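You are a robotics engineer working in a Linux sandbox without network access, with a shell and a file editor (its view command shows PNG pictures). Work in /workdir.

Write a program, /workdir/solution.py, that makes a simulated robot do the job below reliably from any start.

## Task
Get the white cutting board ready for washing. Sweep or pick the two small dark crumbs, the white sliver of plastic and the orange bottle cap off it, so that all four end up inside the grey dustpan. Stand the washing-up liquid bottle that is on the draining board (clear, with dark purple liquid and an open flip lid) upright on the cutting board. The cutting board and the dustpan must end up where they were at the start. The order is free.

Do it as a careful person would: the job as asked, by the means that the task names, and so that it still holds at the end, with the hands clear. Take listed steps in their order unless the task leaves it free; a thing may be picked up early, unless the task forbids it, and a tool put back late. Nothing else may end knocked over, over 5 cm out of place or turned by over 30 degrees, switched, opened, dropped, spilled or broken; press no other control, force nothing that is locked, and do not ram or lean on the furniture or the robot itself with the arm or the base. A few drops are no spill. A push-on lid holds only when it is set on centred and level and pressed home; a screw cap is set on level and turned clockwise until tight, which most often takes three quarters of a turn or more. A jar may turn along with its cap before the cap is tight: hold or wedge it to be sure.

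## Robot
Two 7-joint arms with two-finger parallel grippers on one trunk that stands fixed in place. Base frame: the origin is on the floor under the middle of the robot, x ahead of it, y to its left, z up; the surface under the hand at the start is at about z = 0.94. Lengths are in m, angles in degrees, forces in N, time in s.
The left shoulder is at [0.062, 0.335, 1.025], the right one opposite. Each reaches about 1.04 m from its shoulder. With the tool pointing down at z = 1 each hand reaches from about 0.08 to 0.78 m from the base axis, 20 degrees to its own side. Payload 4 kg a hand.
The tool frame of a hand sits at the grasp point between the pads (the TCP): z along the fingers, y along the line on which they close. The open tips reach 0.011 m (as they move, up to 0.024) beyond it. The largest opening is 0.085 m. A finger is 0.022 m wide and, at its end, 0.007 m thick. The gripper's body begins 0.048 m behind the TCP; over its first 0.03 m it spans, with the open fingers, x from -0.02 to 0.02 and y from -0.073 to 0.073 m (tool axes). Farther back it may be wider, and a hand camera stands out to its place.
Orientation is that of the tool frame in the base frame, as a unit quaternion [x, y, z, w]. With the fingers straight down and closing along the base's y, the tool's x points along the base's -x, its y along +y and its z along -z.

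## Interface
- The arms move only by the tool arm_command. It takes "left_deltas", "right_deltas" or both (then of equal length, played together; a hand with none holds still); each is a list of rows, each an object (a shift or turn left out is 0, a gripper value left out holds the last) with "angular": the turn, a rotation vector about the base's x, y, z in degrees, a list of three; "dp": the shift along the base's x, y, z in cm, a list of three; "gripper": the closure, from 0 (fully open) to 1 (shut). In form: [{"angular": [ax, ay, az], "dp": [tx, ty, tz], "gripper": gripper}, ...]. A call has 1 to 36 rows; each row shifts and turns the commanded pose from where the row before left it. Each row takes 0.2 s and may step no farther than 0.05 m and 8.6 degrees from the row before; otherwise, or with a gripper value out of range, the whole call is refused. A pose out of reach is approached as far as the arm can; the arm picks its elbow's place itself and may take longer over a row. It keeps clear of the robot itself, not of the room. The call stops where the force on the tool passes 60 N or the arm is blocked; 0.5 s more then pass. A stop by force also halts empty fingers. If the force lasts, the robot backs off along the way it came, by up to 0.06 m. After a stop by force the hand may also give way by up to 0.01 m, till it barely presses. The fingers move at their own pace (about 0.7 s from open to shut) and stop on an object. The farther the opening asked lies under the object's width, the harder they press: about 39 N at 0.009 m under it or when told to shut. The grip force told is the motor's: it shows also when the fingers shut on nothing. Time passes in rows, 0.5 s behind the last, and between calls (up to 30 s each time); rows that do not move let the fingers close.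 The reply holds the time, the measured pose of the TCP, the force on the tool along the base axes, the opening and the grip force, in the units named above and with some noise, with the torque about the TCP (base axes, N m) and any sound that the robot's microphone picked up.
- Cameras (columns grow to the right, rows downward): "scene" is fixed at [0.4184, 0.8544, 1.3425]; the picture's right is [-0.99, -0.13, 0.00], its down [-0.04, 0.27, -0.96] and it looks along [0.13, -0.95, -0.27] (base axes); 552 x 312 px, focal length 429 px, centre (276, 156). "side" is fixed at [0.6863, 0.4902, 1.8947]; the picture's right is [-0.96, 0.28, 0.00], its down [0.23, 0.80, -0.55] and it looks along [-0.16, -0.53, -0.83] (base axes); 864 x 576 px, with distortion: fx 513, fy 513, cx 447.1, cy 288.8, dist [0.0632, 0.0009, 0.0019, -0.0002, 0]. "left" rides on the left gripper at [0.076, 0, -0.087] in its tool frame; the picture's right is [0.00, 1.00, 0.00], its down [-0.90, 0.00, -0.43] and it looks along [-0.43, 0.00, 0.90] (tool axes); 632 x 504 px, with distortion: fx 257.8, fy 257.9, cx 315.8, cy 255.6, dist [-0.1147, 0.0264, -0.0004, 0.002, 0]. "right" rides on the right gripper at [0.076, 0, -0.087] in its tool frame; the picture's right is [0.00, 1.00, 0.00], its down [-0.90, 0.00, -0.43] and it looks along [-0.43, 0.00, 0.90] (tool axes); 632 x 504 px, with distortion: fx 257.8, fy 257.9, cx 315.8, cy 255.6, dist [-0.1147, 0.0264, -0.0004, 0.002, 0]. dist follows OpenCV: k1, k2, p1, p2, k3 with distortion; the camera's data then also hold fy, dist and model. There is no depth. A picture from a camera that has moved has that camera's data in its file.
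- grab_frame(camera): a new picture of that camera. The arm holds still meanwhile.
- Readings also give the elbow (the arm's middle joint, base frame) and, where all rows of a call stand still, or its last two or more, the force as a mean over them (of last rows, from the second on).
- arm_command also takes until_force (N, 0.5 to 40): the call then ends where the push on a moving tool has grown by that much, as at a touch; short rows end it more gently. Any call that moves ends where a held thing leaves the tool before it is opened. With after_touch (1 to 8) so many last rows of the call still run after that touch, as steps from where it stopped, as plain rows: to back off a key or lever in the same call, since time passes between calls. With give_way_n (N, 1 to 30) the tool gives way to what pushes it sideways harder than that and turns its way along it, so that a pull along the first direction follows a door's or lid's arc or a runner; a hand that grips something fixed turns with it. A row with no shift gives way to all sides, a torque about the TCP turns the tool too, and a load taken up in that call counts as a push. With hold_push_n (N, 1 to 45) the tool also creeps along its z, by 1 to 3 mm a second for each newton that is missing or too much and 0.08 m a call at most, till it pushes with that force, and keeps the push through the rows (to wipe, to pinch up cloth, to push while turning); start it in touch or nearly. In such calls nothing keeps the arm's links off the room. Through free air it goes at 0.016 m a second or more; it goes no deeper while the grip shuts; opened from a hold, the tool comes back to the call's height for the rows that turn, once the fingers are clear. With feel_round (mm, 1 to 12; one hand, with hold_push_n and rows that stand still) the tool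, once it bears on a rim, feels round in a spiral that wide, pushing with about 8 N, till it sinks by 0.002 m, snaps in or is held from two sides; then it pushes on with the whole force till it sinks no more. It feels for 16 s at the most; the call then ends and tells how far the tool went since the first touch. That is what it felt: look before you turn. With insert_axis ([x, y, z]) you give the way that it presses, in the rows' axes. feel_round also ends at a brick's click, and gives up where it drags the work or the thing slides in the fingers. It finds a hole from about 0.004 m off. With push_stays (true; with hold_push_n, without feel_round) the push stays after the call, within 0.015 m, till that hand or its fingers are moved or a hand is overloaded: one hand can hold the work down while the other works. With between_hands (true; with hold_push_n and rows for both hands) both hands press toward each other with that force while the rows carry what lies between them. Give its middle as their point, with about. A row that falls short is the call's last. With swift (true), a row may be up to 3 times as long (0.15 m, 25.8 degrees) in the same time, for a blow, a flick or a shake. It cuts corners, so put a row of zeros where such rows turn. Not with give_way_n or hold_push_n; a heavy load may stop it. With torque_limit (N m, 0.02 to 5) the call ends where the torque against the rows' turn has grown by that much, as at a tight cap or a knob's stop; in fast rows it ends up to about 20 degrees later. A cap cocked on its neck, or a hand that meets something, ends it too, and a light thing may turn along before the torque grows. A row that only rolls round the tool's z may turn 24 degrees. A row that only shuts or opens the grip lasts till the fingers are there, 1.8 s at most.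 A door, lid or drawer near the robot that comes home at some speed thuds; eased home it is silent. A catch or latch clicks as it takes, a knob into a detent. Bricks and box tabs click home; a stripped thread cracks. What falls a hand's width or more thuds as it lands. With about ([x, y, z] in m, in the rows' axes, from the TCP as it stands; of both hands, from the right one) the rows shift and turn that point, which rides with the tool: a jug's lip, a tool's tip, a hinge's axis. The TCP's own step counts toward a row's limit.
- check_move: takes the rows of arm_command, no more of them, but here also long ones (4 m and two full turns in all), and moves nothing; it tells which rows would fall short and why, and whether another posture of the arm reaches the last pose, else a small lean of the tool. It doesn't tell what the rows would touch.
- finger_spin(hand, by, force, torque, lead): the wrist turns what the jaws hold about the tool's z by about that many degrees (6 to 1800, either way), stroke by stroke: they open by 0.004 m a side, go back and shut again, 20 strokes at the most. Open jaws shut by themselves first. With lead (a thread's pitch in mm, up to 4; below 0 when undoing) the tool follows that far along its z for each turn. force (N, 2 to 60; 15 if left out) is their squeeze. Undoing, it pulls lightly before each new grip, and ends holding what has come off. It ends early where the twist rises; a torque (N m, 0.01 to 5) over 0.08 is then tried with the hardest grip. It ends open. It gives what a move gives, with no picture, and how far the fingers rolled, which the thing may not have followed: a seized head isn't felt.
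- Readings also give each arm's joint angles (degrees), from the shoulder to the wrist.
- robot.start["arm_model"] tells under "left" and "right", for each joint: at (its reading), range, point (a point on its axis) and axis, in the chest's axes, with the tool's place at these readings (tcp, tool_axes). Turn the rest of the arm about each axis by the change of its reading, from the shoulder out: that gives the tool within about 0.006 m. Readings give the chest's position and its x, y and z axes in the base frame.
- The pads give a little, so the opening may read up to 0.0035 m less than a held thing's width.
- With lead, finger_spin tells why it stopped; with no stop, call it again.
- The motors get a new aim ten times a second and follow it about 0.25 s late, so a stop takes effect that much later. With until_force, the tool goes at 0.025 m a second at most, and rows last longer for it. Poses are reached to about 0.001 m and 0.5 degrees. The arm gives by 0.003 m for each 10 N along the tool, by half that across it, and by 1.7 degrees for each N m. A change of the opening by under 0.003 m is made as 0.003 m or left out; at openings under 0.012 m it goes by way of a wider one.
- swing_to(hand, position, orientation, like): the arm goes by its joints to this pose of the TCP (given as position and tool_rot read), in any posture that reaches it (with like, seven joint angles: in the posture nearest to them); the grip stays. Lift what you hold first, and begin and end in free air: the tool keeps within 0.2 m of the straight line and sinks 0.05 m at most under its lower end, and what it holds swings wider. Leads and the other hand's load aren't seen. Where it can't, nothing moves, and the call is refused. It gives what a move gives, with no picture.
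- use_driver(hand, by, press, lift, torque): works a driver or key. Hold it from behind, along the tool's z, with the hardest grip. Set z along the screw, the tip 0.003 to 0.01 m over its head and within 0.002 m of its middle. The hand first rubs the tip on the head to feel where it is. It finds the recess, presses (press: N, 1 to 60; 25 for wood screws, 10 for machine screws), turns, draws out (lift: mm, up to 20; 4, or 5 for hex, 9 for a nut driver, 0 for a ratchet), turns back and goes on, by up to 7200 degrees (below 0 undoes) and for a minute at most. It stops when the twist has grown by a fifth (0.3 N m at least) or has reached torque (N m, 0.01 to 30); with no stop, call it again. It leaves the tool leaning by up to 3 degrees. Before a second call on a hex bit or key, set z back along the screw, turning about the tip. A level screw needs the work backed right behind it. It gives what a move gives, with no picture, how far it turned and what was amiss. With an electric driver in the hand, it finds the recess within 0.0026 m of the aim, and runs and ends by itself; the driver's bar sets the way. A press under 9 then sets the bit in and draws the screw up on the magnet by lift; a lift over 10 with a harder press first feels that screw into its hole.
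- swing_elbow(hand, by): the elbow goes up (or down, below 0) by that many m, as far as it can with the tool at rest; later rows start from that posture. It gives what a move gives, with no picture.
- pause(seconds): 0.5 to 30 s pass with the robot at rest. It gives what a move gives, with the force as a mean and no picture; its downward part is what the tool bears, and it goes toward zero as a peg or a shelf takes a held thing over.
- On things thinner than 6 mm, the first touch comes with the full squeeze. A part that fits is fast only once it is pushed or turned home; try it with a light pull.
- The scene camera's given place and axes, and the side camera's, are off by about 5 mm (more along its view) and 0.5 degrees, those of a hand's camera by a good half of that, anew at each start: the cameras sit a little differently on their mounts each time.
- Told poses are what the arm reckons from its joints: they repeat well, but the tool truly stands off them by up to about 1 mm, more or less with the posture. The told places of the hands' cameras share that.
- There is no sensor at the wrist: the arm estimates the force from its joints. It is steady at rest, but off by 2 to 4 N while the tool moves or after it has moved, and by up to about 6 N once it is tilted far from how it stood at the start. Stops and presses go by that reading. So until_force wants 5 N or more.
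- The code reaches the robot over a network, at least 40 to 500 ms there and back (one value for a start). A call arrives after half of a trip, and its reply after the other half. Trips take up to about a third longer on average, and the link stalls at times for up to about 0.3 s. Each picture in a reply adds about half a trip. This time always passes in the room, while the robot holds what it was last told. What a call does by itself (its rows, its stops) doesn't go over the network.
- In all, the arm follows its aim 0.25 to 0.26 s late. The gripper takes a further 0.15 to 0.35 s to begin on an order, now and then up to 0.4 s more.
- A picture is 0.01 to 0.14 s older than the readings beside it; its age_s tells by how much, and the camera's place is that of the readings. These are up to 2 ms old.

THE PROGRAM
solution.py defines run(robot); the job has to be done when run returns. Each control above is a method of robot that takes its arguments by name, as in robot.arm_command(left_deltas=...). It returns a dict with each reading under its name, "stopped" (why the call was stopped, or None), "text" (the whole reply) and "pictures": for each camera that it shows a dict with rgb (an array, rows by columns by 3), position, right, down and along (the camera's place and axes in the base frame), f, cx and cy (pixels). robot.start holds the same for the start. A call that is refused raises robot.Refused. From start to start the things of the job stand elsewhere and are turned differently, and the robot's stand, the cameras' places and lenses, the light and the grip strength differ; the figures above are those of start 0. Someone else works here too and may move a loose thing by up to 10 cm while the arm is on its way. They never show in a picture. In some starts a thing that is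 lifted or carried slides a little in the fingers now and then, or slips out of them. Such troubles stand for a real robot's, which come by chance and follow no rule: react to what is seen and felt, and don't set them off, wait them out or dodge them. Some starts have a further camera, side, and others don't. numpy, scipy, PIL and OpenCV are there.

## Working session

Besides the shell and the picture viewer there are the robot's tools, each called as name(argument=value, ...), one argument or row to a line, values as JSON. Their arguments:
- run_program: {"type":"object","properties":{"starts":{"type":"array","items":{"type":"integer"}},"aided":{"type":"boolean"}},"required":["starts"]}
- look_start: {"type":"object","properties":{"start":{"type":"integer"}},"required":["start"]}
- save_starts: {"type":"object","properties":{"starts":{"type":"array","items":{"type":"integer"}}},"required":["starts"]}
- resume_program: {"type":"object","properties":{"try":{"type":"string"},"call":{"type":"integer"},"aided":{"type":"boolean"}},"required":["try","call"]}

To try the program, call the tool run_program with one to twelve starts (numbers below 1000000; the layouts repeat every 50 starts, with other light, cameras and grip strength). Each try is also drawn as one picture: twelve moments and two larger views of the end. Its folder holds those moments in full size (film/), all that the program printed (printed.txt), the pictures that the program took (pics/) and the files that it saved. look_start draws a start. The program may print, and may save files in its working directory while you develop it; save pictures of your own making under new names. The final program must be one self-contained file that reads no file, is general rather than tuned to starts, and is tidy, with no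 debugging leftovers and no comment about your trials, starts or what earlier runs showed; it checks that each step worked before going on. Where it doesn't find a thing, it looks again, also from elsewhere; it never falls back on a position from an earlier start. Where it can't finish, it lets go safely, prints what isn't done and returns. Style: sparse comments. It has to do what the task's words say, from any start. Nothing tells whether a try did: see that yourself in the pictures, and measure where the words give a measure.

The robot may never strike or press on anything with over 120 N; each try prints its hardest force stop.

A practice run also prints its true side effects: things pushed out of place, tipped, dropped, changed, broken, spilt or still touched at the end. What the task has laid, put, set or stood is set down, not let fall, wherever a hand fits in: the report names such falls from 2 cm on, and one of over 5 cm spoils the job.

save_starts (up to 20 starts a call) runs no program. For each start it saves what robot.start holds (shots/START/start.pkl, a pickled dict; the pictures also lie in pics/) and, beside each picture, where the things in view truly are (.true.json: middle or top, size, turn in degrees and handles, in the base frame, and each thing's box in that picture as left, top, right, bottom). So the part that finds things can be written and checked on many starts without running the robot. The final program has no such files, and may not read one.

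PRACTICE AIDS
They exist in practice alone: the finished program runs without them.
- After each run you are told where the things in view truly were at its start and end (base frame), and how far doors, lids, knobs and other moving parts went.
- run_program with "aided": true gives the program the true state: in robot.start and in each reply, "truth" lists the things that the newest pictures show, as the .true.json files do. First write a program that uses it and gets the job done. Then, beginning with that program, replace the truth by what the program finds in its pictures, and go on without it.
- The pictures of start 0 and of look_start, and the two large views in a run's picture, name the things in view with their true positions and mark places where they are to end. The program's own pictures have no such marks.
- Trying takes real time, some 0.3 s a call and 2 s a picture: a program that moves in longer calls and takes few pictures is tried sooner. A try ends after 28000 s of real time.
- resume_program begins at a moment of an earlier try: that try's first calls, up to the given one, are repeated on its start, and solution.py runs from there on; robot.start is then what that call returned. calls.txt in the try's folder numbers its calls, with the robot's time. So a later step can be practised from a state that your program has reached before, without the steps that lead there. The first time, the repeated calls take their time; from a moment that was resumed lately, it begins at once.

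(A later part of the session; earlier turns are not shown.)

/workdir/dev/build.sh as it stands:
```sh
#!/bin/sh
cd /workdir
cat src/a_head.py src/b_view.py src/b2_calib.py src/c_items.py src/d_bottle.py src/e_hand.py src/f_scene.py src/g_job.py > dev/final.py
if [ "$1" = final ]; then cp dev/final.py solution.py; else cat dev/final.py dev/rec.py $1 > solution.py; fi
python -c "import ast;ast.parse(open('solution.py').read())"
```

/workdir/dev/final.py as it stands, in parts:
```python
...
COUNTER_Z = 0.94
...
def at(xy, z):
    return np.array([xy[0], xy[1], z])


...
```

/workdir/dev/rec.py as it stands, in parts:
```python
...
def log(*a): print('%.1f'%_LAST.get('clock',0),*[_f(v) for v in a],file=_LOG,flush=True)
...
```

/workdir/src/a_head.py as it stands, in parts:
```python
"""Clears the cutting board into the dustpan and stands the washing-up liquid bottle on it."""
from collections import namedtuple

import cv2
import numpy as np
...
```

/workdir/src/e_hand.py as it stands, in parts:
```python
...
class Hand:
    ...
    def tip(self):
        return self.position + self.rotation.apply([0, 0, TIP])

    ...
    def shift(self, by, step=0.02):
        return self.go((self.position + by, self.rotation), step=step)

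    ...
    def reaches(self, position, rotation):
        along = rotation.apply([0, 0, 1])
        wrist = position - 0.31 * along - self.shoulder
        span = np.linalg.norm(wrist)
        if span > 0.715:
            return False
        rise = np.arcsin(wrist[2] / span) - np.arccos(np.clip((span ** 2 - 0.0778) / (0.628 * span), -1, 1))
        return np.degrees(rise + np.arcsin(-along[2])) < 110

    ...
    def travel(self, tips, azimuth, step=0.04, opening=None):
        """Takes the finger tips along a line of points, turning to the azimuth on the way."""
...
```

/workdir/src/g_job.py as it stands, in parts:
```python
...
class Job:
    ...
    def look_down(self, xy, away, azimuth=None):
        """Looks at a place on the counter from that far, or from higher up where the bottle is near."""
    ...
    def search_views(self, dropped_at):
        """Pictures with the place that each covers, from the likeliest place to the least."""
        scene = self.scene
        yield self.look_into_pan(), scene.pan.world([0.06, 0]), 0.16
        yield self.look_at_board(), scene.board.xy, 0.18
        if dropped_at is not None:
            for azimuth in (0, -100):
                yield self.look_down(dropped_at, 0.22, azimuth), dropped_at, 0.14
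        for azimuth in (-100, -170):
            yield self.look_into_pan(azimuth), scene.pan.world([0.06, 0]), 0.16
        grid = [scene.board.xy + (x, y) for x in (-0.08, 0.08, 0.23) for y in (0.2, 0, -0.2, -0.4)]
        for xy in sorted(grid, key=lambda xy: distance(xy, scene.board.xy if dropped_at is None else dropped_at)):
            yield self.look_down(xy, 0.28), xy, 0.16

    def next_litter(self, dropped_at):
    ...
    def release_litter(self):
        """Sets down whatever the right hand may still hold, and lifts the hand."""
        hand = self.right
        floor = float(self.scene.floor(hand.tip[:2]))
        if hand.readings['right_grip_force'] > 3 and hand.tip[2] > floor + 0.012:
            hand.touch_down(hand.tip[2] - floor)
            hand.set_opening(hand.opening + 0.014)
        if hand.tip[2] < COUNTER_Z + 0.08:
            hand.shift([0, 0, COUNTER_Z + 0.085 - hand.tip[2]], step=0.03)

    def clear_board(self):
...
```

```bash
cd /workdir && python - <<'E'
s=open('src/e_hand.py').read()
s=s.replace("np.arcsin(-along[2])) < 110","np.arctan2(-along[2], np.hypot(*along[:2]))) < 110")
open('src/e_hand.py','w').write(s)
s=open('src/g_job.py').read()
s=s.replace('''            yield self.look_down(xy, 0.28), xy, 0.16
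''','''            with suppress(Trouble):
                yield self.look_down(xy, 0.28), xy, 0.16
''')
open('src/g_job.py','w').write(s)
s=open('src/a_head.py').read()
s=s.replace("from collections import namedtuple\n","from collections import namedtuple\nfrom contextlib import suppress\n")
open('src/a_head.py','w').write(s)
E
dev/build.sh
```

```text
(no output)
```

run_program(
  starts=[0,3,5],
  aided=true,
)

```text
start 0: the program ran to its end; ended at 199 s after 142 calls; force stops 0; side effects: none; picture: runs/010_start0/film.png
truly, at the start (base frame, m): crumb middle [0.432, 0.09, 0.954], turned -90.0 degrees; dustpan middle [0.544, -0.342, 0.972], turned -38.0 degrees; crumb middle [0.411, 0.03, 0.954], turned -90.0 degrees; plastic scrap middle [0.419, -0.05, 0.955], turned -90.0 degrees; plant feed bottle cap middle [0.51, 0.06, 0.963], turned -90.0 degrees; washing-up liquid bottle middle [0.76, 0.306, 1.041], turned -161.0 degrees; plastic board middle [0.45, 0.03, 0.945], turned -90.0 degrees; sponge middle [0.66, 0.03, 0.956]; washing-up liquid bottle cap middle [0.76, 0.306, 1.143], turned -161.0 degrees; washing-up liquid bottle flip lid middle [0.751, 0.333, 1.146], turned to 176.0 degrees (shut 0.0, open 185.0)
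truly, at the end (base frame, m): crumb middle [0.585, -0.372, 0.947], turned -90.0 degrees; dustpan middle [0.544, -0.342, 0.972], turned -38.0 degrees; crumb middle [0.55, -0.348, 0.946], turned -104.0 degrees; plastic scrap middle [0.536, -0.401, 0.948], turned -91.0 degrees; plant feed bottle cap middle [0.599, -0.32, 0.956], turned -91.0 degrees; washing-up liquid bottle middle [0.455, 0.048, 1.052], turned 124.0 degrees; plastic board middle [0.45, 0.03, 0.945], turned -90.0 degrees; washing-up liquid bottle flip lid middle [0.478, 0.064, 1.157], turned to 176.2 degrees (shut 0.0, open 185.0); washing-up liquid bottle cap middle [0.455, 0.048, 1.154], turned 124.0 degrees; sponge middle [0.66, 0.03, 0.956]; kitchen light switch middle [0.835, 0.041, 1.281], turned to 5.0 degrees (shut -5.0, open 5.0); tap lever middle [0.699, 0.514, 1.25], turned to -0.0 degrees (shut 0.0, open 26.0)
truly, parts that move: washing-up liquid bottle flip lid turns from 0 (shut) to 185 (open) degrees: 176 at the start, 176 to 176.2 on the way, 176.2 at the end; tap lever turns from 0 (shut) to 26 (open) degrees: -0 at the start, -0 to -0 on the way, -0 at the end; tap spout turns from -75 (shut) to 75 (open) degrees: -27.8 at the start, -27.8 to -27.8 on the way, -27.8 at the end; kitchen light switch turns from -5 (shut) to 5 (open) degrees: 5 at the start, 5 to 5 on the way, 5 at the end; tap temperature swivel turns from -45 (shut) to 45 (open) degrees: 0 at the start, 0 to 0 on the way, 0 at the end
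t 198.8 pics 46

start 3: the program ran to its end; ended at 208 s after 146 calls; force stops 0; side effects: none; picture: runs/010_start3/film.png
truly, at the start (base frame, m): crumb middle [0.432, 0.09, 0.954], turned -90.0 degrees; dustpan middle [0.639, -0.343, 0.972], turned -101.0 degrees; crumb middle [0.411, 0.03, 0.954], turned -90.0 degrees; plastic scrap middle [0.419, -0.05, 0.955], turned -90.0 degrees; plant feed bottle cap middle [0.51, 0.06, 0.963], turned -90.0 degrees; washing-up liquid bottle middle [0.641, 0.294, 1.041], turned -77.0 degrees; plastic board middle [0.45, 0.03, 0.945], turned -90.0 degrees; washing-up liquid bottle flip lid middle [0.613, 0.287, 1.146], turned to 176.0 degrees (shut 0.0, open 185.0); washing-up liquid bottle cap middle [0.641, 0.294, 1.143], turned -77.0 degrees; sponge middle [0.66, 0.03, 0.956]
truly, at the end (base frame, m): crumb middle [0.63, -0.382, 0.947], turned -90.0 degrees; dustpan middle [0.639, -0.343, 0.972], turned -101.0 degrees; plastic scrap middle [0.585, -0.369, 0.948], turned -88.0 degrees; plant feed bottle cap middle [0.682, -0.379, 0.956], turned -91.0 degrees; washing-up liquid bottle middle [0.449, 0.05, 1.052], turned -105.0 degrees; plastic board middle [0.451, 0.03, 0.945], turned -90.0 degrees; washing-up liquid bottle flip lid middle [0.421, 0.057, 1.157], turned to 176.2 degrees (shut 0.0, open 185.0); washing-up liquid bottle cap middle [0.449, 0.05, 1.154], turned -105.0 degrees; sponge middle [0.66, 0.03, 0.956]; kitchen light switch middle [0.835, 0.041, 1.281], turned to 5.0 degrees (shut -5.0, open 5.0); tap lever middle [0.699, 0.514, 1.25], turned to -0.0 degrees (shut 0.0, open 26.0)
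truly, parts that move: washing-up liquid bottle flip lid turns from 0 (shut) to 185 (open) degrees: 176 at the start, 176 to 176.2 on the way, 176.2 at the end; tap lever turns from 0 (shut) to 26 (open) degrees: -0 at the start, -0 to -0 on the way, -0 at the end; tap spout turns from -75 (shut) to 75 (open) degrees: -27.8 at the start, -27.8 to -27.8 on the way, -27.8 at the end; kitchen light switch turns from -5 (shut) to 5 (open) degrees: 5 at the start, 5 to 5 on the way, 5 at the end; tap temperature swivel turns from -45 (shut) to 45 (open) degrees: 0 at the start, 0 to 0 on the way, 0 at the end
t 207.9 pics 48

start 5: the program ran to its end; ended at 134 s after 101 calls; force stops 0; side effects: none; picture: runs/010_start5/film.png
truly, at the start (base frame, m): crumb middle [0.482, 0.09, 0.954], turned -90.0 degrees; dustpan middle [0.683, -0.381, 0.972], turned 92.0 degrees; crumb middle [0.461, 0.03, 0.954], turned -90.0 degrees; plastic scrap middle [0.469, -0.05, 0.955], turned -90.0 degrees; plant feed bottle cap middle [0.56, 0.06, 0.963], turned -90.0 degrees; washing-up liquid bottle middle [0.382, 0.318, 1.041], turned -66.0 degrees; plastic board middle [0.5, 0.03, 0.945], turned -90.0 degrees; washing-up liquid bottle flip lid middle [0.356, 0.306, 1.146], turned to 176.0 degrees (shut 0.0, open 185.0); washing-up liquid bottle cap middle [0.382, 0.318, 1.143], turned -66.0 degrees; sponge middle [0.71, 0.03, 0.956]
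truly, at the end (base frame, m): crumb middle [0.483, 0.09, 0.954], turned -90.0 degrees; dustpan middle [0.683, -0.381, 0.972], turned 92.0 degrees; crumb middle [0.461, 0.03, 0.954], turned -90.0 degrees; plastic scrap middle [0.735, -0.352, 0.948], turned -91.0 degrees; plant feed bottle cap middle [0.633, -0.354, 0.956], turned -91.0 degrees; washing-up liquid bottle middle [0.502, 0.053, 1.052], turned -79.0 degrees; plastic board middle [0.5, 0.03, 0.945], turned -90.0 degrees; washing-up liquid bottle flip lid middle [0.473, 0.048, 1.157], turned to 176.2 degrees (shut 0.0, open 185.0); washing-up liquid bottle cap middle [0.502, 0.053, 1.154], turned -79.0 degrees; sponge middle [0.71, 0.03, 0.956]; kitchen light switch middle [0.885, 0.041, 1.281], turned to 5.0 degrees (shut -5.0, open 5.0)
truly, parts that move: washing-up liquid bottle flip lid turns from 0 (shut) to 185 (open) degrees: 176 at the start, 176 to 176.2 on the way, 176.2 at the end; kitchen light switch turns from -5 (shut) to 5 (open) degrees: 5 at the start, 5 to 5 on the way, 5 at the end; tap spout turns from -75 (shut) to 75 (open) degrees: -27.8 at the start, -27.8 to -27.8 on the way, -27.8 at the end
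Trouble: the right hand could not get where it should (out of reach)
Not done: a sliver is not seen in the dustpan.
Not done: a crumb is not seen in the dustpan.
t 134.2 pics 34
```

```bash
cd /workdir && cut -c1-210 runs/010_start0/log.txt | sed -n 1,112p; grep -n -B8 -A2 '!!' runs/010_start5/log.txt | cut -c1-220 | head -40
```

```text
1.0 #1 prepare.survey_left l [0.3472 0.1433 1.2602] w 0.085 g0 F [-1.3, 1.2, -0.9] J [27, 8, -8, 58, 1, 114, 146] 
2.5 #2 prepare.survey_left l [0.3307 0.2799 1.2691] w 0.085 g0 F [-1.1, 0.9, 1.3] J [23, -25, -4, 93, 16, 82, 150] 
2.5 #3 pic0 prepare.survey_left
2.5   -> find_outline ([0.4545 0.0300],270.000,0.813)
2.5   -> find_sponge ([0.6595 0.0345],179.812,1)
2.5   -> find_bottle ([0.7637 0.3083],195.920,0.747)
5.5 #4 prepare l [0.2392 0.5601 1.2518] w 0.085 g0 F [-0.2, 1.3, 1.3] J [8, -3, 56, 70, 3, 111, 165] 
7.8 #5 look_down.hop r [0.4919 0.0305 1.1097] w 0.085 g0 F [-0.1, -1.6, 0.0] J [39, 37, -3, 42, 2, 101, 139] 
7.8 #6 pic1 look_at_board.look_down
7.8   -> find_outline ([0.4520 0.0300],270.000,0.628)
11.1 #7 look_down.hop r [0.5298 -0.3541 1.2489] w 0.085 g0 F [-1.8, 0.6, 1.3] J [0, 21, 7, 43, -3, 110, 168] 
11.1 #8 pic2 find_pan.look_down
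11.1   -> find_outline ([0.5440 -0.3420],321.000,0.780)
13.1 #9 look_down.hop r [0.6257 -0.3921 1.1105] w 0.085 g0 F [-0.5, -1.1, 0.3] J [-4, 38, 6, 40, -4, 102, 169] 
13.1 #10 pic3 look_into_pan.look_down
13.1   -> find_outline ([0.5455 -0.3420],322.000,0.699)
13.1   -> litter_in ()
16.6 #11 look_down.hop r [0.4897 0.0305 1.1106] w 0.085 g0 F [-0.3, -1.6, 0.9] J [40, 37, -1, 42, 1, 101, 139] 
16.6 #12 pic4 look_at_board.look_down
16.6   -> find_outline ([0.4520 0.0315],270.000,0.626)
16.6   -> litter_in ((cap,[0.5109 0.0600],None,0.042,1.000),(sliver,[0.4205 -0.0475],180,0.020,0.172),(crumb,[0.4333 0.0907],74.838,0.017,0.695),(crumb,[0.4128 0.0309],82.748,0.012,0.571))
16.6   -> next_litter (cap,[0.5109 0.0600],None,0.042,1.000)
16.6   -> plan_grip ([0.5109 0.0600],-14.659,0.005)
18.7 #13 pick.hop r [0.5113 0.0604 1.0246] w 0.066 g0 F [-0.7, -1.5, 0.7] J [41, 42, 1, 49, -1, 89, 125] 
18.7 #14 pic5 pick.look_closely
18.7   -> litter_in ((cap,[0.5114 0.0596],None,0.042,1.000))
18.7   -> plan_grip ([0.5114 0.0596],-14.713,0.005)
19.9 #15 clear_board.pick r [0.5113 0.0588 1.0031] w 0.066 g0 F [0.9, -0.8, 2.2] J [42, 42, 3, 52, -2, 86, 126] 
23.0 #16 clear_board.pick r [0.5113 0.0593 0.9783] w 0.066 g0 F [0.3, -0.1, 2.4] J [42, 43, 2, 56, -2, 81, 126] 
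24.4 #17 clear_board.pick r [0.5112 0.0593 0.9783] w 0.041 g20 F [0.2, -0.2, 2.5] J [42, 43, 2, 56, -2, 81, 126] 
25.3 #18 clear_board.pick r [0.5111 0.0592 1.0039] w 0.041 g20 F [0.1, -0.5, -0.7] J [42, 42, 2, 52, -1, 86, 126] 
25.3   -> pick 0.003
29.7 #19 clear_board.stow r [0.6000 -0.3210 1.0144] w 0.041 g20 F [0.4, 0.5, 0.5] J [4, 33, 5, 67, -2, 80, 166] 
29.7 #20 pic6 stow.pan_is_in_place
29.7    truth cap [0.5990 -0.3210 0.9990] -90.000 0
29.7   -> pan_is_in_place True
31.0 #21 clear_board.stow r [0.5999 -0.3208 0.9866] w 0.041 g20 F [-0.1, 0.1, 1.8] J [4, 34, 6, 70, -4, 76, 167] 
34.0 #22 clear_board.stow r [0.6001 -0.3205 0.9712] w 0.041 g20 F [0.0, -0.2, 2.3] J [4, 35, 6, 72, -3, 73, 167] STOP stopped in row 12 (right hand): the force on 
34.8 #23 clear_board.stow r [0.6001 -0.3203 0.9735] w 0.041 g20 F [0.5, -0.6, 0.6] J [4, 34, 6, 72, -3, 74, 167] 
35.9 #24 clear_board.stow r [0.6000 -0.3204 0.9725] w 0.055 g0 F [0.7, -0.3, 0.8] J [4, 34, 6, 72, -3, 74, 167] 
35.9   -> stow None
37.2 #25 clear_board.release_litter r [0.6000 -0.3207 1.0495] w 0.055 g0 F [0.2, -0.2, 1.5] J [3, 32, 5, 61, -3, 86, 166] 
38.9 #26 look_down.hop r [0.6272 -0.3913 1.1097] w 0.085 g0 F [0.3, 0.1, -0.9] J [-4, 39, 6, 39, -4, 102, 168] 
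38.9 #27 pic7 look_into_pan.look_down
38.9    truth cap [0.5990 -0.3200 0.9560] -91.000 0
38.9   -> find_outline ([0.5440 -0.3420],322.000,0.700)
38.9   -> litter_in ((cap,[0.6010 -0.3200],None,0.042,1.000))
42.5 #28 look_down.hop r [0.4899 0.0313 1.1101] w 0.085 g0 F [0.3, -1.9, 1.3] J [40, 37, -1, 42, 1, 101, 140] 
42.5 #29 pic8 look_at_board.look_down
42.5   -> find_outline ([0.4505 0.0315],270.000,0.644)
42.5   -> litter_in ((sliver,[0.4205 -0.0455],180,0.020,0.165),(crumb,[0.4326 0.0916],74.322,0.017,0.695),(crumb,[0.4121 0.0318],82.404,0.012,0.558))
42.5   -> next_litter (sliver,[0.4205 -0.0455],180,0.020,0.165)
42.5   -> plan_grip ([0.4205 -0.0455],-89.078,0.426)
46.6 #30 pick.hop r [0.4210 -0.0463 1.0247] w 0.040 g0 F [-0.9, -0.4, 2.6] J [49, 22, 16, 84, -6, 75, 58] 
46.6 #31 pic9 pick.look_closely
46.6   -> litter_in ((sliver,[0.4190 -0.0500],178,0.020,0.189))
46.6   -> plan_grip ([0.4190 -0.0500],-92.399,0.407)
47.8 #32 clear_board.pick r [0.4186 -0.0500 1.0032] w 0.040 g0 F [0.0, -1.8, 1.2] J [51, 22, 18, 88, -7, 71, 56] 
52.0 #33 clear_board.pick r [0.4198 -0.0500 0.9737] w 0.040 g0 F [0.7, -1.4, 1.9] J [50, 24, 18, 91, -8, 66, 57] STOP stopped in row 18 (right hand): the force on 
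53.2 #34 clear_board.pick r [0.4188 -0.0497 0.9753] w 0.020 g25 F [-0.8, -0.8, 3.8] J [50, 24, 18, 91, -8, 67, 57] 
54.4 #35 clear_board.pick r [0.4193 -0.0500 1.0010] w 0.020 g26 F [-0.4, -0.9, -0.7] J [50, 22, 18, 88, -7, 71, 56] 
54.4   -> pick -0.001
60.4 #36 clear_board.stow r [0.5370 -0.4000 1.0028] w 0.020 g25 F [-0.7, 0.5, 1.6] J [5, 26, 21, 82, -9, 74, 104] 
60.4 #37 pic10 stow.pan_is_in_place
60.4    truth sliver [0.5370 -0.3990 0.9830] -91.000 0
60.4   -> pan_is_in_place True
61.5 #38 clear_board.stow r [0.5372 -0.3995 0.9814] w 0.020 g25 F [-0.1, -1.6, 2.2] J [5, 27, 20, 84, -9, 70, 104] 
64.3 #39 clear_board.stow r [0.5370 -0.3990 0.9682] w 0.020 g26 F [0.5, -1.9, 2.7] J [4, 28, 20, 86, -10, 68, 105] STOP stopped in row 11 (right hand): the force on 
65.1 #40 clear_board.stow r [0.5370 -0.3990 0.9697] w 0.020 g25 F [-0.3, -1.1, 1.5] J [4, 28, 20, 86, -10, 68, 104] 
66.2 #41 clear_board.stow r [0.5370 -0.3990 0.9698] w 0.034 g0 F [-0.3, -1.6, 1.4] J [5, 28, 20, 86, -10, 68, 104] 
66.2   -> stow None
67.4 #42 clear_board.release_litter r [0.5371 -0.3994 1.0492] w 0.034 g0 F [0.6, -0.6, -0.1] J [4, 25, 20, 75, -8, 82, 102] 
70.7 #43 look_down.hop r [0.6270 -0.3916 1.1100] w 0.085 g0 F [-1.0, -0.4, 1.1] J [-5, 39, 4, 38, -3, 103, 168] 
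70.7 #44 pic11 look_into_pan.look_down
70.7    truth sliver [0.5370 -0.3990 0.9480] -92.000 0
70.7   -> find_outline ([0.5455 -0.3420],322.000,0.698)
70.7   -> litter_in ((cap,[0.6012 -0.3196],None,0.042,1.000),(sliver,[0.5388 -0.3969],178,0.020,0.606))
74.2 #45 look_down.hop r [0.4879 0.0313 1.1094] w 0.085 g0 F [0.3, -1.7, 0.6] J [40, 37, -2, 43, 2, 100, 139] 
74.2 #46 pic12 look_at_board.look_down
74.2   -> find_outline ([0.4530 0.0300],270.000,0.627)
74.2   -> litter_in ((crumb,[0.4341 0.0904],73.660,0.017,0.685),(crumb,[0.4136 0.0304],84.248,0.012,0.561))
74.2   -> next_litter (crumb,[0.4341 0.0904],73.660,0.017,0.685)
74.2   -> plan_grip ([0.4341 0.0904],-16.176,0.061)
76.6 #47 pick.hop r [0.4335 0.0905 1.0250] w 0.033 g0 F [0.3, -0.9, 1.0] J [48, 36, -1, 59, 0, 85, 116] 
76.6 #48 pic13 pick.look_closely
76.6   -> litter_in ((crumb,[0.4334 0.0897],63.468,0.017,0.651),(crumb,[0.4124 0.0298],102.021,0.013,0.552))
76.6   -> plan_grip ([0.4334 0.0897],-25.172,0.186)
77.9 #49 clear_board.pick r [0.4337 0.0894 1.0038] w 0.033 g0 F [-0.5, -1.1, 1.1] J [49, 36, 1, 62, -1, 81, 107] 
82.2 #50 clear_board.pick r [0.4336 0.0895 0.9744] w 0.033 g0 F [-0.9, -1.6, 2.4] J [48, 38, 1, 66, 0, 76, 107] STOP stopped in row 19 (right hand): the force on 
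83.4 #51 clear_board.pick r [0.4336 0.0895 0.9755] w 0.016 g12 F [0.0, -1.7, 3.6] J [48, 37, 1, 66, 0, 76, 107] 
84.6 #52 clear_board.pick r [0.4337 0.0894 1.0018] w 0.016 g12 F [0.2, -1.3, 0.8] J [48, 37, 0, 63, 0, 80, 107] 
84.6   -> pick -0.001
89.8 #53 clear_board.stow r [0.5845 -0.3729 1.0025] w 0.016 g12 F [-0.7, 0.0, 2.0] J [-3, 31, 4, 72, -2, 77, 162] 
89.8 #54 pic14 stow.pan_is_in_place
89.8    truth big [0.5840 -0.3720 0.9820] -90.000 5
89.8   -> pan_is_in_place True
90.9 #55 clear_board.stow r [0.5859 -0.3729 0.9823] w 0.016 g13 F [0.4, -0.9, 1.9] J [-3, 32, 4, 74, -2, 74, 162] 
93.8 #56 clear_board.stow r [0.5858 -0.3731 0.9684] w 0.016 g13 F [0.3, -2.4, 3.0] J [-2, 33, 5, 76, -3, 72, 162] STOP stopped in row 12 (right hand): the force on 
94.6 #57 clear_board.stow r [0.5858 -0.3729 0.9705] w 0.016 g13 F [0.6, -1.8, 1.2] J [-2, 33, 5, 76, -3, 72, 162] 
95.7 #58 clear_board.stow r [0.5858 -0.3733 0.9697] w 0.030 g0 F [0.6, -1.5, 1.7] J [-2, 33, 5, 76, -3, 72, 162] 
95.7   -> stow None
96.9 #59 clear_board.release_litter r [0.5851 -0.3734 1.0493] w 0.030 g0 F [1.9, -0.9, 0.4] J [-2, 30, 5, 65, -2, 85, 162] 
98.6 #60 look_down.hop r [0.6280 -0.3908 1.1098] w 0.085 g0 F [-0.3, -0.4, 0.3] J [-5, 39, 4, 39, -2, 103, 168] 
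98.6 #61 pic15 look_into_pan.look_down
98.6    truth big [0.5850 -0.3720 0.9470] -90.000 5
98.6   -> find_outline ([0.5440 -0.3420],322.000,0.703)
98.6   -> litter_in ((cap,[0.6008 -0.3197],None,0.042,1.000),(sliver,[0.5383 -0.3969],178,0.020,0.599),(crumb,[0.5856 -0.3716],73.359,0.017,0.549))
102.1 #62 look_down.hop r [0.4910 0.0300 1.1103] w 0.085 g0 F [-0.1, -1.7, 0.1] J [39, 37, -4, 42, 3, 101, 139] 
102.1 #63 pic16 look_at_board.look_down
102.1   -> find_outline ([0.4515 0.0325],270.000,0.625)
102.1   -> litter_in ((crumb,[0.4123 0.0319],82.748,0.012,0.566))
102.1   -> next_litter (crumb,[0.4123 0.0319],82.748,0.012,0.566)
```

```bash
cd /workdir && grep -n -B3 -A3 'reach' runs/010_start5/log.txt | cut -c1-220 | head -30; cut -c1-170 runs/010_start0/log.txt | sed -n '113,140p' | grep -v hop;  grep -h 'carry_bottle\|grip_bottle\|bottle_down\|back_off\|liquid_dip' runs/010_start0/log.txt | cut -c1-130 | grep -v pic | head -14; tail -8 runs/010_start0/log.txt | cut -c1-150
```

```text
69-64.3 #40 clear_board.stow r [0.7340 -0.3508 0.9698] w 0.019 g22 F [-1.3, -2.5, -0.1] J [1, 56, 15, 30, -13, 93, 96] 
70-65.4 #41 clear_board.stow r [0.7342 -0.3505 0.9702] w 0.033 g0 F [-0.8, -2.8, -0.4] J [2, 56, 15, 30, -12, 93, 96] 
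71-65.4   -> stow None
72:66.9 #42 clear_board.release_litter r [0.7335 -0.3511 1.0325] w 0.033 g0 F [1.4, -2.3, -0.9] J [-2, 63, 15, 2, -15, 113, 92]  right hand out of reach, approached as far as the arm can
73-68.0 #43 stand_bottle.hop r [0.7307 -0.3502 1.0482] w 0.033 g0 F [0.9, -3.8, 0.4] J [2, 51, 16, 28, -13, 95, 96] 
74-71.3 #44 stand_bottle.hop r [0.4204 -0.3004 1.2002] w 0.085 g0 F [-2.1, -2.2, 0.6] J [4, 7, -1, 70, 0, 102, 165] 
75-72.2 #45 stand_bottle r [0.4200 -0.2994 1.2008] w 0.085 g0 F [1.2, -3.3, 0.3] J [5, 0, -2, 78, 3, 92, 163] 
102.1   -> plan_grip ([0.4123 0.0319],-6.678,0.048)
104.5 #65 pic17 pick.look_closely
104.5   -> litter_in ((crumb,[0.4131 0.0299],93.661,0.012,0.554))
104.5   -> plan_grip ([0.4131 0.0299],2.103,0.159)
105.6 #66 clear_board.pick r [0.4135 0.0300 1.0026] w 0.033 g0 F [-0.1, -0.4, 2.9] J [42, 29, -5, 76, 2, 75, 135] 
109.7 #67 clear_board.pick r [0.4132 0.0301 0.9743] w 0.033 g1 F [0.4, -1.4, 3.6] J [42, 30, -5, 80, 3, 70, 134] STOP stopped in row 17 (right hand): the force on 
111.1 #68 clear_board.pick r [0.4136 0.0304 0.9755] w 0.011 g12 F [-0.1, -1.9, 3.5] J [42, 30, -5, 80, 3, 71, 134] 
112.2 #69 clear_board.pick r [0.4131 0.0300 1.0022] w 0.011 g12 F [0.1, -0.9, -0.6] J [42, 29, -6, 76, 3, 75, 134] 
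112.2   -> pick -0.001
117.4 #70 clear_board.stow r [0.5521 -0.3476 1.0238] w 0.011 g12 F [1.4, 0.4, 0.9] J [-2, 26, 1, 77, 0, 77, 171] 
117.4 #71 pic18 stow.pan_is_in_place
117.4    truth small [0.5500 -0.3480 1.0020] -104.000 2
117.4   -> pan_is_in_place True
118.9 #72 clear_board.stow r [0.5518 -0.3489 0.9821] w 0.011 g12 F [-0.7, -1.6, 3.5] J [-2, 28, 0, 82, 0, 70, 171] 
121.8 #73 clear_board.stow r [0.5519 -0.3480 0.9680] w 0.011 g18 F [-0.4, -1.7, 3.7] J [-2, 28, 0, 84, 0, 68, 170] STOP stopped in row 11 (right hand): the force on 
123.0 #74 clear_board.stow r [0.5519 -0.3484 0.9695] w 0.011 g12 F [0.1, -1.5, 1.7] J [-2, 28, 0, 84, 0, 68, 170] 
124.0 #75 clear_board.stow r [0.5519 -0.3484 0.9695] w 0.025 g0 F [0.0, -1.5, 1.8] J [-2, 28, 0, 84, 0, 68, 170] 
124.0   -> stow None
125.2 #76 clear_board.release_litter r [0.5522 -0.3485 1.0493] w 0.025 g0 F [1.2, -1.3, -0.6] J [-3, 25, -1, 73, 1, 81, 170] 
127.3 #78 pic19 look_into_pan.look_down
127.3    truth small [0.5500 -0.3480 0.9460] -104.000 2
127.3   -> find_outline ([0.5455 -0.3420],322.000,0.698)
127.3   -> litter_in ((cap,[0.6011 -0.3199],None,0.042,1.000),(sliver,[0.5373 -0.3994],178,0.020,0.603),(crumb,[0.5857 -0.3720],72.039,0.017,0.542),(crumb,[0.5519 -0.3485
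131.7 #80 pic20 look_at_board.look_down
131.7   -> find_outline ([0.4530 0.0310],270.000,0.617)
163.1 #94 stand_bottle.grip_bottle l [0.6887 0.3342 1.0497] w 0.085 g0 F [-2.4, -0.4, 2.6] J [-13, 32, 8, 121, 48, -63, -23] 
165.4 #96 stand_bottle.grip_bottle l [0.7588 0.3066 1.0488] w 0.085 g0 F [-1.9, 0.4, 1.7] J [-8, 36, 7, 110, 44, -56, -27] 
167.2 #97 stand_bottle.grip_bottle l [0.7590 0.3068 1.0498] w 0.055 g18 F [-2.2, -0.4, 2.2] J [-8, 36, 7, 110, 44, -55, -27] 
169.0 #98 stand_bottle.grip_bottle l [0.7590 0.3068 1.0501] w 0.045 g39 F [-1.1, -0.6, 4.8] J [-8, 36, 7, 110, 44, -56, -27] 
169.0   -> liquid_dip 0.943
170.3 #100 stand_bottle.carry_bottle l [0.7592 0.3071 1.0753] w 0.045 g39 F [-2.4, 0.0, -2.0] J [-8, 33, 6, 108, 47, -52, -30] 
170.3   -> liquid_dip 0.941
172.3 #102 stand_bottle.carry_bottle l [0.7371 0.2804 1.0762] w 0.045 g38 F [-1.0, 0.2, -0.3] J [-10, 32, 5, 110, 53, -55, -31] 
172.3   -> liquid_dip 0.954
173.6 #104 stand_bottle.carry_bottle l [0.7116 0.2556 1.0764] w 0.045 g38 F [-2.0, 1.1, -1.6] J [-10, 32, 5, 112, 58, -59, -32] 
173.6   -> liquid_dip 0.950
174.9 #106 stand_bottle.carry_bottle l [0.6891 0.2292 1.0750] w 0.045 g38 F [-1.4, -0.3, -0.5] J [-10, 31, 4, 114, 62, -62, -33] 
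174.9   -> liquid_dip 0.944
176.2 #108 stand_bottle.carry_bottle l [0.6670 0.2039 1.0765] w 0.045 g39 F [-1.4, 1.2, -1.0] J [-10, 30, 3, 114, 66, -64, -33] 
193.2 #138 stand_bottle.set_bottle_down l [0.4535 0.0506 1.0614] w 0.045 g38 F [-1.5, 0.4, 4.7] J [-7, 28, -4, 125, 89, -76, -27] STOP stopped in row 
194.5 #139 set_bottle_down.back_off l [0.4535 0.0506 1.0614] w 0.085 g0 F [-2.0, 0.2, 4.7] J [-7, 28, -4, 125, 89, -76, -27] 
196.3 #140 set_bottle_down.back_off l [0.4322 0.1697 1.0612] w 0.085 g0 F [-2.3, -0.6, 2.6] J [-22, 29, 2, 124, 106, -88, -26] 
196.3 #141 pic45 stand_bottle
196.3    truth bottle [0.4550 0.0480 1.0520] 124.000 0
196.3   -> find_bottle ([0.4546 0.0373],114.960,0.826)
196.3   -> find_bottle ([0.4540 0.0548],120.757,0.811)
198.8 #142 stand_bottle l [0.4314 0.1682 1.2607] w 0.085 g0 F [-2.5, -0.4, 1.9] J [-22, 8, 2, 106, 105, -98, -64] 
```

```bash
cd /workdir && python - <<'E'
s=open('src/g_job.py').read()
s=s.replace('''            hand.shift([0, 0, COUNTER_Z + 0.085 - hand.tip[2]], step=0.03)
''','''            hand.travel([at(hand.tip, COUNTER_Z + 0.085)], hand.azimuth, step=0.03)
''')
open('src/g_job.py','w').write(s)
E
cat > dev/summ.py <<'E'
import sys,glob,re
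for r in sorted(glob.glob('runs/%s_*'%sys.argv[1])):
    L=open(r+'/log.txt').read().splitlines(); out=[]
    for i,l in enumerate(L):
        t=l.split()[0]
        if '-> next_litter' in l: out.append('\n  %s '%t+(re.sub(r'\[.*?\]',lambda m:'[%.3f %.3f]'%tuple(map(float,m.group(0)[1:-1].split())),l.split('next_litter')[1])))
        elif '.pick r' in l and i and 'pick r' in L[i-1] and abs(float(re.search(r' w (\S+)',l).group(1))-float(re.search(r' w (\S+)',L[i-1]).group(1)))>0.0015: out.append('w'+re.search(r' w (\S+ g\d+)',l).group(1))
        elif '-> pick None' in l: out.append('PICKFAIL')
        elif 'STOP' in l and 'force on' not in l and 'the for' not in l: out.append('STOP(%s %s %s)'%(l.split()[1],l.split()[2].split('.')[-1],re.search(r'\[.*?\]',l).group(0)))
        elif '!!' in l or 'REFUSED' in l: out.append(l[:120])
        elif 'reach' in l: out.append('REACH'+l.split()[1])
        elif 'pan_is_in_place False' in l: out.append('PANMOVED')
        elif '-> carry_bottle' in l: out.append('carry%s@%s'%(l.split('carry_bottle')[1],t))
        elif 'pic' in l and 'search_views.look_down' in l: out.append('search')
    print(r,' '.join(out))
E
dev/build.sh
```

```text
(no output)
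```

run_program(
  starts=[2,5,7,14,17,29],
  aided=true,
)

```text
start 2: the program ran to its end; ended at 220 s after 145 calls; force stops 0; side effects: none; picture: runs/011_start2/film.png
truly, at the start (base frame, m): crumb middle [0.482, 0.09, 0.954], turned -90.0 degrees; dustpan middle [0.643, -0.394, 0.972], turned 22.0 degrees; crumb middle [0.461, 0.03, 0.954], turned -90.0 degrees; plastic scrap middle [0.469, -0.05, 0.955], turned -90.0 degrees; plant feed bottle cap middle [0.56, 0.06, 0.963], turned -90.0 degrees; washing-up liquid bottle middle [0.688, 0.196, 1.041], turned 5.0 degrees; plastic board middle [0.5, 0.03, 0.945], turned -90.0 degrees; washing-up liquid bottle flip lid middle [0.691, 0.167, 1.146], turned to 176.0 degrees (shut 0.0, open 185.0); washing-up liquid bottle cap middle [0.688, 0.196, 1.143], turned 5.0 degrees; sponge middle [0.71, 0.03, 0.956]
truly, at the end (base frame, m): crumb middle [0.691, -0.375, 0.947], turned 32.0 degrees; dustpan middle [0.643, -0.394, 0.972], turned 22.0 degrees; plastic scrap middle [0.69, -0.432, 0.948], turned -89.0 degrees; plant feed bottle cap middle [0.65, -0.337, 0.956], turned -96.0 degrees; washing-up liquid bottle middle [0.501, 0.048, 1.052], turned -29.0 degrees; plastic board middle [0.5, 0.03, 0.945], turned -90.0 degrees; washing-up liquid bottle cap middle [0.501, 0.048, 1.154], turned -29.0 degrees; washing-up liquid bottle flip lid middle [0.487, 0.022, 1.157], turned to 176.1 degrees (shut 0.0, open 185.0); sponge middle [0.71, 0.03, 0.956]; kitchen light switch middle [0.885, 0.041, 1.281], turned to 5.0 degrees (shut -5.0, open 5.0)
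truly, parts that move: washing-up liquid bottle flip lid turns from 0 (shut) to 185 (open) degrees: 176 at the start, 176 to 176.1 on the way, 176.1 at the end; kitchen light switch turns from -5 (shut) to 5 (open) degrees: 5 at the start, 5 to 5 on the way, 5 at the end; tap lever turns from 0 (shut) to 26 (open) degrees: -0 at the start, -0 to -0 on the way, -0 at the end; tap temperature swivel turns from -45 (shut) to 45 (open) degrees: 0 at the start, 0 to 0 on the way, 0 at the end; tap spout turns from -75 (shut) to 75 (open) degrees: -27.8 at the start, -27.8 to -27.8 on the way, -27.8 at the end
t 220.0 pics 45

start 5: the program ran to its end; ended at 198 s after 139 calls; force stops 0; side effects: none; picture: runs/011_start5/film.png
truly, at the start (base frame, m): crumb middle [0.482, 0.09, 0.954], turned -90.0 degrees; dustpan middle [0.683, -0.381, 0.972], turned 92.0 degrees; crumb middle [0.461, 0.03, 0.954], turned -90.0 degrees; plastic scrap middle [0.469, -0.05, 0.955], turned -90.0 degrees; plant feed bottle cap middle [0.56, 0.06, 0.963], turned -90.0 degrees; washing-up liquid bottle middle [0.382, 0.318, 1.041], turned -66.0 degrees; plastic board middle [0.5, 0.03, 0.945], turned -90.0 degrees; washing-up liquid bottle flip lid middle [0.356, 0.306, 1.146], turned to 176.0 degrees (shut 0.0, open 185.0); washing-up liquid bottle cap middle [0.382, 0.318, 1.143], turned -66.0 degrees; sponge middle [0.71, 0.03, 0.956]
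truly, at the end (base frame, m): crumb middle [0.682, -0.34, 0.947], turned -90.0 degrees; dustpan middle [0.683, -0.381, 0.972], turned 92.0 degrees; crumb middle [0.701, -0.311, 0.947], turned -88.0 degrees; plastic scrap middle [0.734, -0.352, 0.948], turned -91.0 degrees; plant feed bottle cap middle [0.632, -0.353, 0.956], turned -91.0 degrees; washing-up liquid bottle middle [0.501, 0.052, 1.052], turned -80.0 degrees; plastic board middle [0.501, 0.03, 0.945], turned -90.0 degrees; washing-up liquid bottle flip lid middle [0.473, 0.047, 1.157], turned to 176.2 degrees (shut 0.0, open 185.0); washing-up liquid bottle cap middle [0.501, 0.052, 1.154], turned -80.0 degrees; sponge middle [0.71, 0.03, 0.956]; kitchen light switch middle [0.885, 0.041, 1.281], turned to 5.0 degrees (shut -5.0, open 5.0)
truly, parts that move: washing-up liquid bottle flip lid turns from 0 (shut) to 185 (open) degrees: 176 at the start, 176 to 176.2 on the way, 176.2 at the end; kitchen light switch turns from -5 (shut) to 5 (open) degrees: 5 at the start, 5 to 5 on the way, 5 at the end; tap spout turns from -75 (shut) to 75 (open) degrees: -27.8 at the start, -27.8 to -27.8 on the way, -27.8 at the end
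t 198.4 pics 44

start 7: the program ran to its end; ended at 185 s after 138 calls; force stops 0; side effects: none; picture: runs/011_start7/film.png
truly, at the start (base frame, m): crumb middle [0.532, 0.14, 0.954], turned -90.0 degrees; dustpan middle [0.591, -0.297, 0.972], turned 104.0 degrees; crumb middle [0.511, 0.08, 0.954], turned -90.0 degrees; plastic scrap middle [0.519, 0.0, 0.955], turned -90.0 degrees; plant feed bottle cap middle [0.61, 0.11, 0.963], turned -90.0 degrees; washing-up liquid bottle middle [0.815, 0.275, 1.041], turned -10.0 degrees; plastic board middle [0.55, 0.08, 0.945], turned -90.0 degrees
truly, at the end (base frame, m): crumb middle [0.584, -0.249, 0.947], turned -85.0 degrees; dustpan middle [0.591, -0.297, 0.972], turned 104.0 degrees; crumb middle [0.592, -0.289, 0.946], turned -93.0 degrees; plastic scrap middle [0.637, -0.261, 0.948], turned -89.0 degrees; plant feed bottle cap middle [0.538, -0.28, 0.956], turned -99.0 degrees; washing-up liquid bottle middle [0.557, 0.098, 1.052], turned -55.0 degrees; plastic board middle [0.55, 0.08, 0.945], turned -90.0 degrees; washing-up liquid bottle cap middle [0.557, 0.098, 1.154], turned -55.0 degrees; washing-up liquid bottle flip lid middle [0.533, 0.081, 1.157], turned to 176.1 degrees (shut 0.0, open 185.0); sponge middle [0.76, 0.08, 0.956]; kitchen light switch middle [0.935, 0.091, 1.281], turned to 5.0 degrees (shut -5.0, open 5.0)
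truly, parts that move: washing-up liquid bottle flip lid turns from 0 (shut) to 185 (open) degrees: 176 at the start, 176 to 176.1 on the way, 176.1 at the end; kitchen light switch turns from -5 (shut) to 5 (open) degrees: 5 at the start, 5 to 5 on the way, 5 at the end; tap lever turns from 0 (shut) to 26 (open) degrees: -0 at the start, -0 to -0 on the way, -0 at the end; tap temperature swivel turns from -45 (shut) to 45 (open) degrees: 0 at the start, 0 to 0 on the way, 0 at the end; tap spout turns from -75 (shut) to 75 (open) degrees: -27.8 at the start, -27.8 to -27.8 on the way, -27.8 at the end
t 185.1 pics 44

start 14: the program ran to its end; ended at 205 s after 142 calls; force stops 0; side effects: none; picture: runs/011_start14/film.png
truly, at the start (base frame, m): crumb middle [0.482, 0.09, 0.954], turned -90.0 degrees; dustpan middle [0.554, -0.28, 0.972], turned 171.0 degrees; crumb middle [0.461, 0.03, 0.954], turned -90.0 degrees; plastic scrap middle [0.469, -0.05, 0.955], turned -90.0 degrees; plant feed bottle cap middle [0.56, 0.06, 0.963], turned -90.0 degrees; washing-up liquid bottle middle [0.854, 0.218, 1.041], turned 20.0 degrees; plastic board middle [0.5, 0.03, 0.945], turned -90.0 degrees; sponge middle [0.71, 0.03, 0.956]
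truly, at the end (base frame, m): crumb middle [0.516, -0.272, 0.947], turned -90.0 degrees; dustpan middle [0.554, -0.28, 0.972], turned 171.0 degrees; crumb middle [0.491, -0.249, 0.946], turned -100.0 degrees; plastic scrap middle [0.537, -0.224, 0.948], turned -91.0 degrees; plant feed bottle cap middle [0.518, -0.325, 0.956], turned -91.0 degrees; washing-up liquid bottle middle [0.502, 0.05, 1.052], turned -50.0 degrees; plastic board middle [0.5, 0.03, 0.945], turned -90.0 degrees; washing-up liquid bottle cap middle [0.502, 0.05, 1.154], turned -50.0 degrees; washing-up liquid bottle flip lid middle [0.48, 0.031, 1.157], turned to 176.2 degrees (shut 0.0, open 185.0); sponge middle [0.71, 0.03, 0.956]; kitchen light switch middle [0.885, 0.041, 1.281], turned to 5.0 degrees (shut -5.0, open 5.0)
truly, parts that move: washing-up liquid bottle flip lid turns from 0 (shut) to 185 (open) degrees: 176 at the start, 176 to 176.2 on the way, 176.2 at the end; kitchen light switch turns from -5 (shut) to 5 (open) degrees: 5 at the start, 5 to 5 on the way, 5 at the end; tap lever turns from 0 (shut) to 26 (open) degrees: -0 at the start, -0 to -0 on the way, -0 at the end; tap temperature swivel turns from -45 (shut) to 45 (open) degrees: 0 at the start, 0 to 0 on the way, 0 at the end; tap spout turns from -75 (shut) to 75 (open) degrees: -27.8 at the start, -27.8 to -27.8 on the way, -27.8 at the end
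t 205.0 pics 46

start 17: the program ran to its end; ended at 215 s after 138 calls; force stops 0; side effects: none; picture: runs/011_start17/film.png
truly, at the start (base frame, m): crumb middle [0.532, 0.04, 0.954], turned -90.0 degrees; dustpan middle [0.544, -0.466, 0.972], turned 2.0 degrees; crumb middle [0.511, -0.02, 0.954], turned -90.0 degrees; plastic scrap middle [0.519, -0.1, 0.955], turned -90.0 degrees; plant feed bottle cap middle [0.61, 0.01, 0.963], turned -90.0 degrees; washing-up liquid bottle middle [0.765, 0.237, 1.041], turned 43.0 degrees; plastic board middle [0.55, -0.02, 0.945], turned -90.0 degrees; washing-up liquid bottle cap middle [0.765, 0.237, 1.143], turned 43.0 degrees; washing-up liquid bottle flip lid middle [0.784, 0.216, 1.146], turned to 176.0 degrees (shut 0.0, open 185.0)
truly, at the end (base frame, m): crumb middle [0.594, -0.466, 0.947], turned -88.0 degrees; dustpan middle [0.544, -0.466, 0.972], turned 2.0 degrees; crumb middle [0.555, -0.466, 0.946], turned -113.0 degrees; plastic scrap middle [0.576, -0.52, 0.948], turned -89.0 degrees; plant feed bottle cap middle [0.572, -0.417, 0.956], turned -91.0 degrees; washing-up liquid bottle middle [0.552, 0.001, 1.052], turned 0.0 degrees; plastic board middle [0.55, -0.02, 0.945], turned -90.0 degrees; washing-up liquid bottle cap middle [0.552, 0.001, 1.154], turned 0.0 degrees; washing-up liquid bottle flip lid middle [0.552, -0.027, 1.157], turned to 176.2 degrees (shut 0.0, open 185.0); sponge middle [0.76, -0.02, 0.956]; kitchen light switch middle [0.935, -0.009, 1.281], turned to 5.0 degrees (shut -5.0, open 5.0)
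truly, parts that move: washing-up liquid bottle flip lid turns from 0 (shut) to 185 (open) degrees: 176 at the start, 176 to 176.2 on the way, 176.2 at the end; kitchen light switch turns from -5 (shut) to 5 (open) degrees: 5 at the start, 5 to 5 on the way, 5 at the end; tap lever turns from 0 (shut) to 26 (open) degrees: -0 at the start, -0 to -0 on the way, -0 at the end; tap temperature swivel turns from -45 (shut) to 45 (open) degrees: 0 at the start, 0 to 0 on the way, 0 at the end; tap spout turns from -75 (shut) to 75 (open) degrees: -27.8 at the start, -27.8 to -27.8 on the way, -27.8 at the end
t 214.4 pics 44

start 29: the program ran to its end; ended at 206 s after 138 calls; force stops 0; side effects: none; picture: runs/011_start29/film.png
truly, at the start (base frame, m): crumb middle [0.532, 0.09, 0.954], turned -90.0 degrees; dustpan middle [0.674, -0.355, 0.972], turned -99.0 degrees; crumb middle [0.511, 0.03, 0.954], turned -90.0 degrees; plastic scrap middle [0.519, -0.05, 0.955], turned -90.0 degrees; plant feed bottle cap middle [0.61, 0.06, 0.963], turned -90.0 degrees; washing-up liquid bottle middle [0.85, 0.155, 1.041], turned 27.0 degrees; plastic board middle [0.55, 0.03, 0.945], turned -90.0 degrees
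truly, at the end (base frame, m): crumb middle [0.668, -0.403, 0.947], turned -91.0 degrees; dustpan middle [0.674, -0.355, 0.972], turned -99.0 degrees; plastic scrap middle [0.622, -0.379, 0.948], turned -90.0 degrees; plant feed bottle cap middle [0.719, -0.39, 0.956], turned -95.0 degrees; washing-up liquid bottle middle [0.553, 0.048, 1.052], turned -12.0 degrees; plastic board middle [0.55, 0.03, 0.945], turned -90.0 degrees; washing-up liquid bottle cap middle [0.553, 0.048, 1.154], turned -12.0 degrees; washing-up liquid bottle flip lid middle [0.548, 0.019, 1.157], turned to 176.2 degrees (shut 0.0, open 185.0); sponge middle [0.76, 0.03, 0.956]; kitchen light switch middle [0.935, 0.041, 1.281], turned to 5.0 degrees (shut -5.0, open 5.0)
truly, parts that move: washing-up liquid bottle flip lid turns from 0 (shut) to 185 (open) degrees: 176 at the start, 176 to 176.2 on the way, 176.2 at the end; kitchen light switch turns from -5 (shut) to 5 (open) degrees: 5 at the start, 5 to 5 on the way, 5 at the end; tap lever turns from 0 (shut) to 26 (open) degrees: -0 at the start, -0 to -0 on the way, -0 at the end; tap temperature swivel turns from -45 (shut) to 45 (open) degrees: 0 at the start, 0 to 0 on the way, 0 at the end; tap spout turns from -75 (shut) to 75 (open) degrees: -27.8 at the start, -27.8 to -27.8 on the way, -27.8 at the end
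t 205.9 pics 44
```

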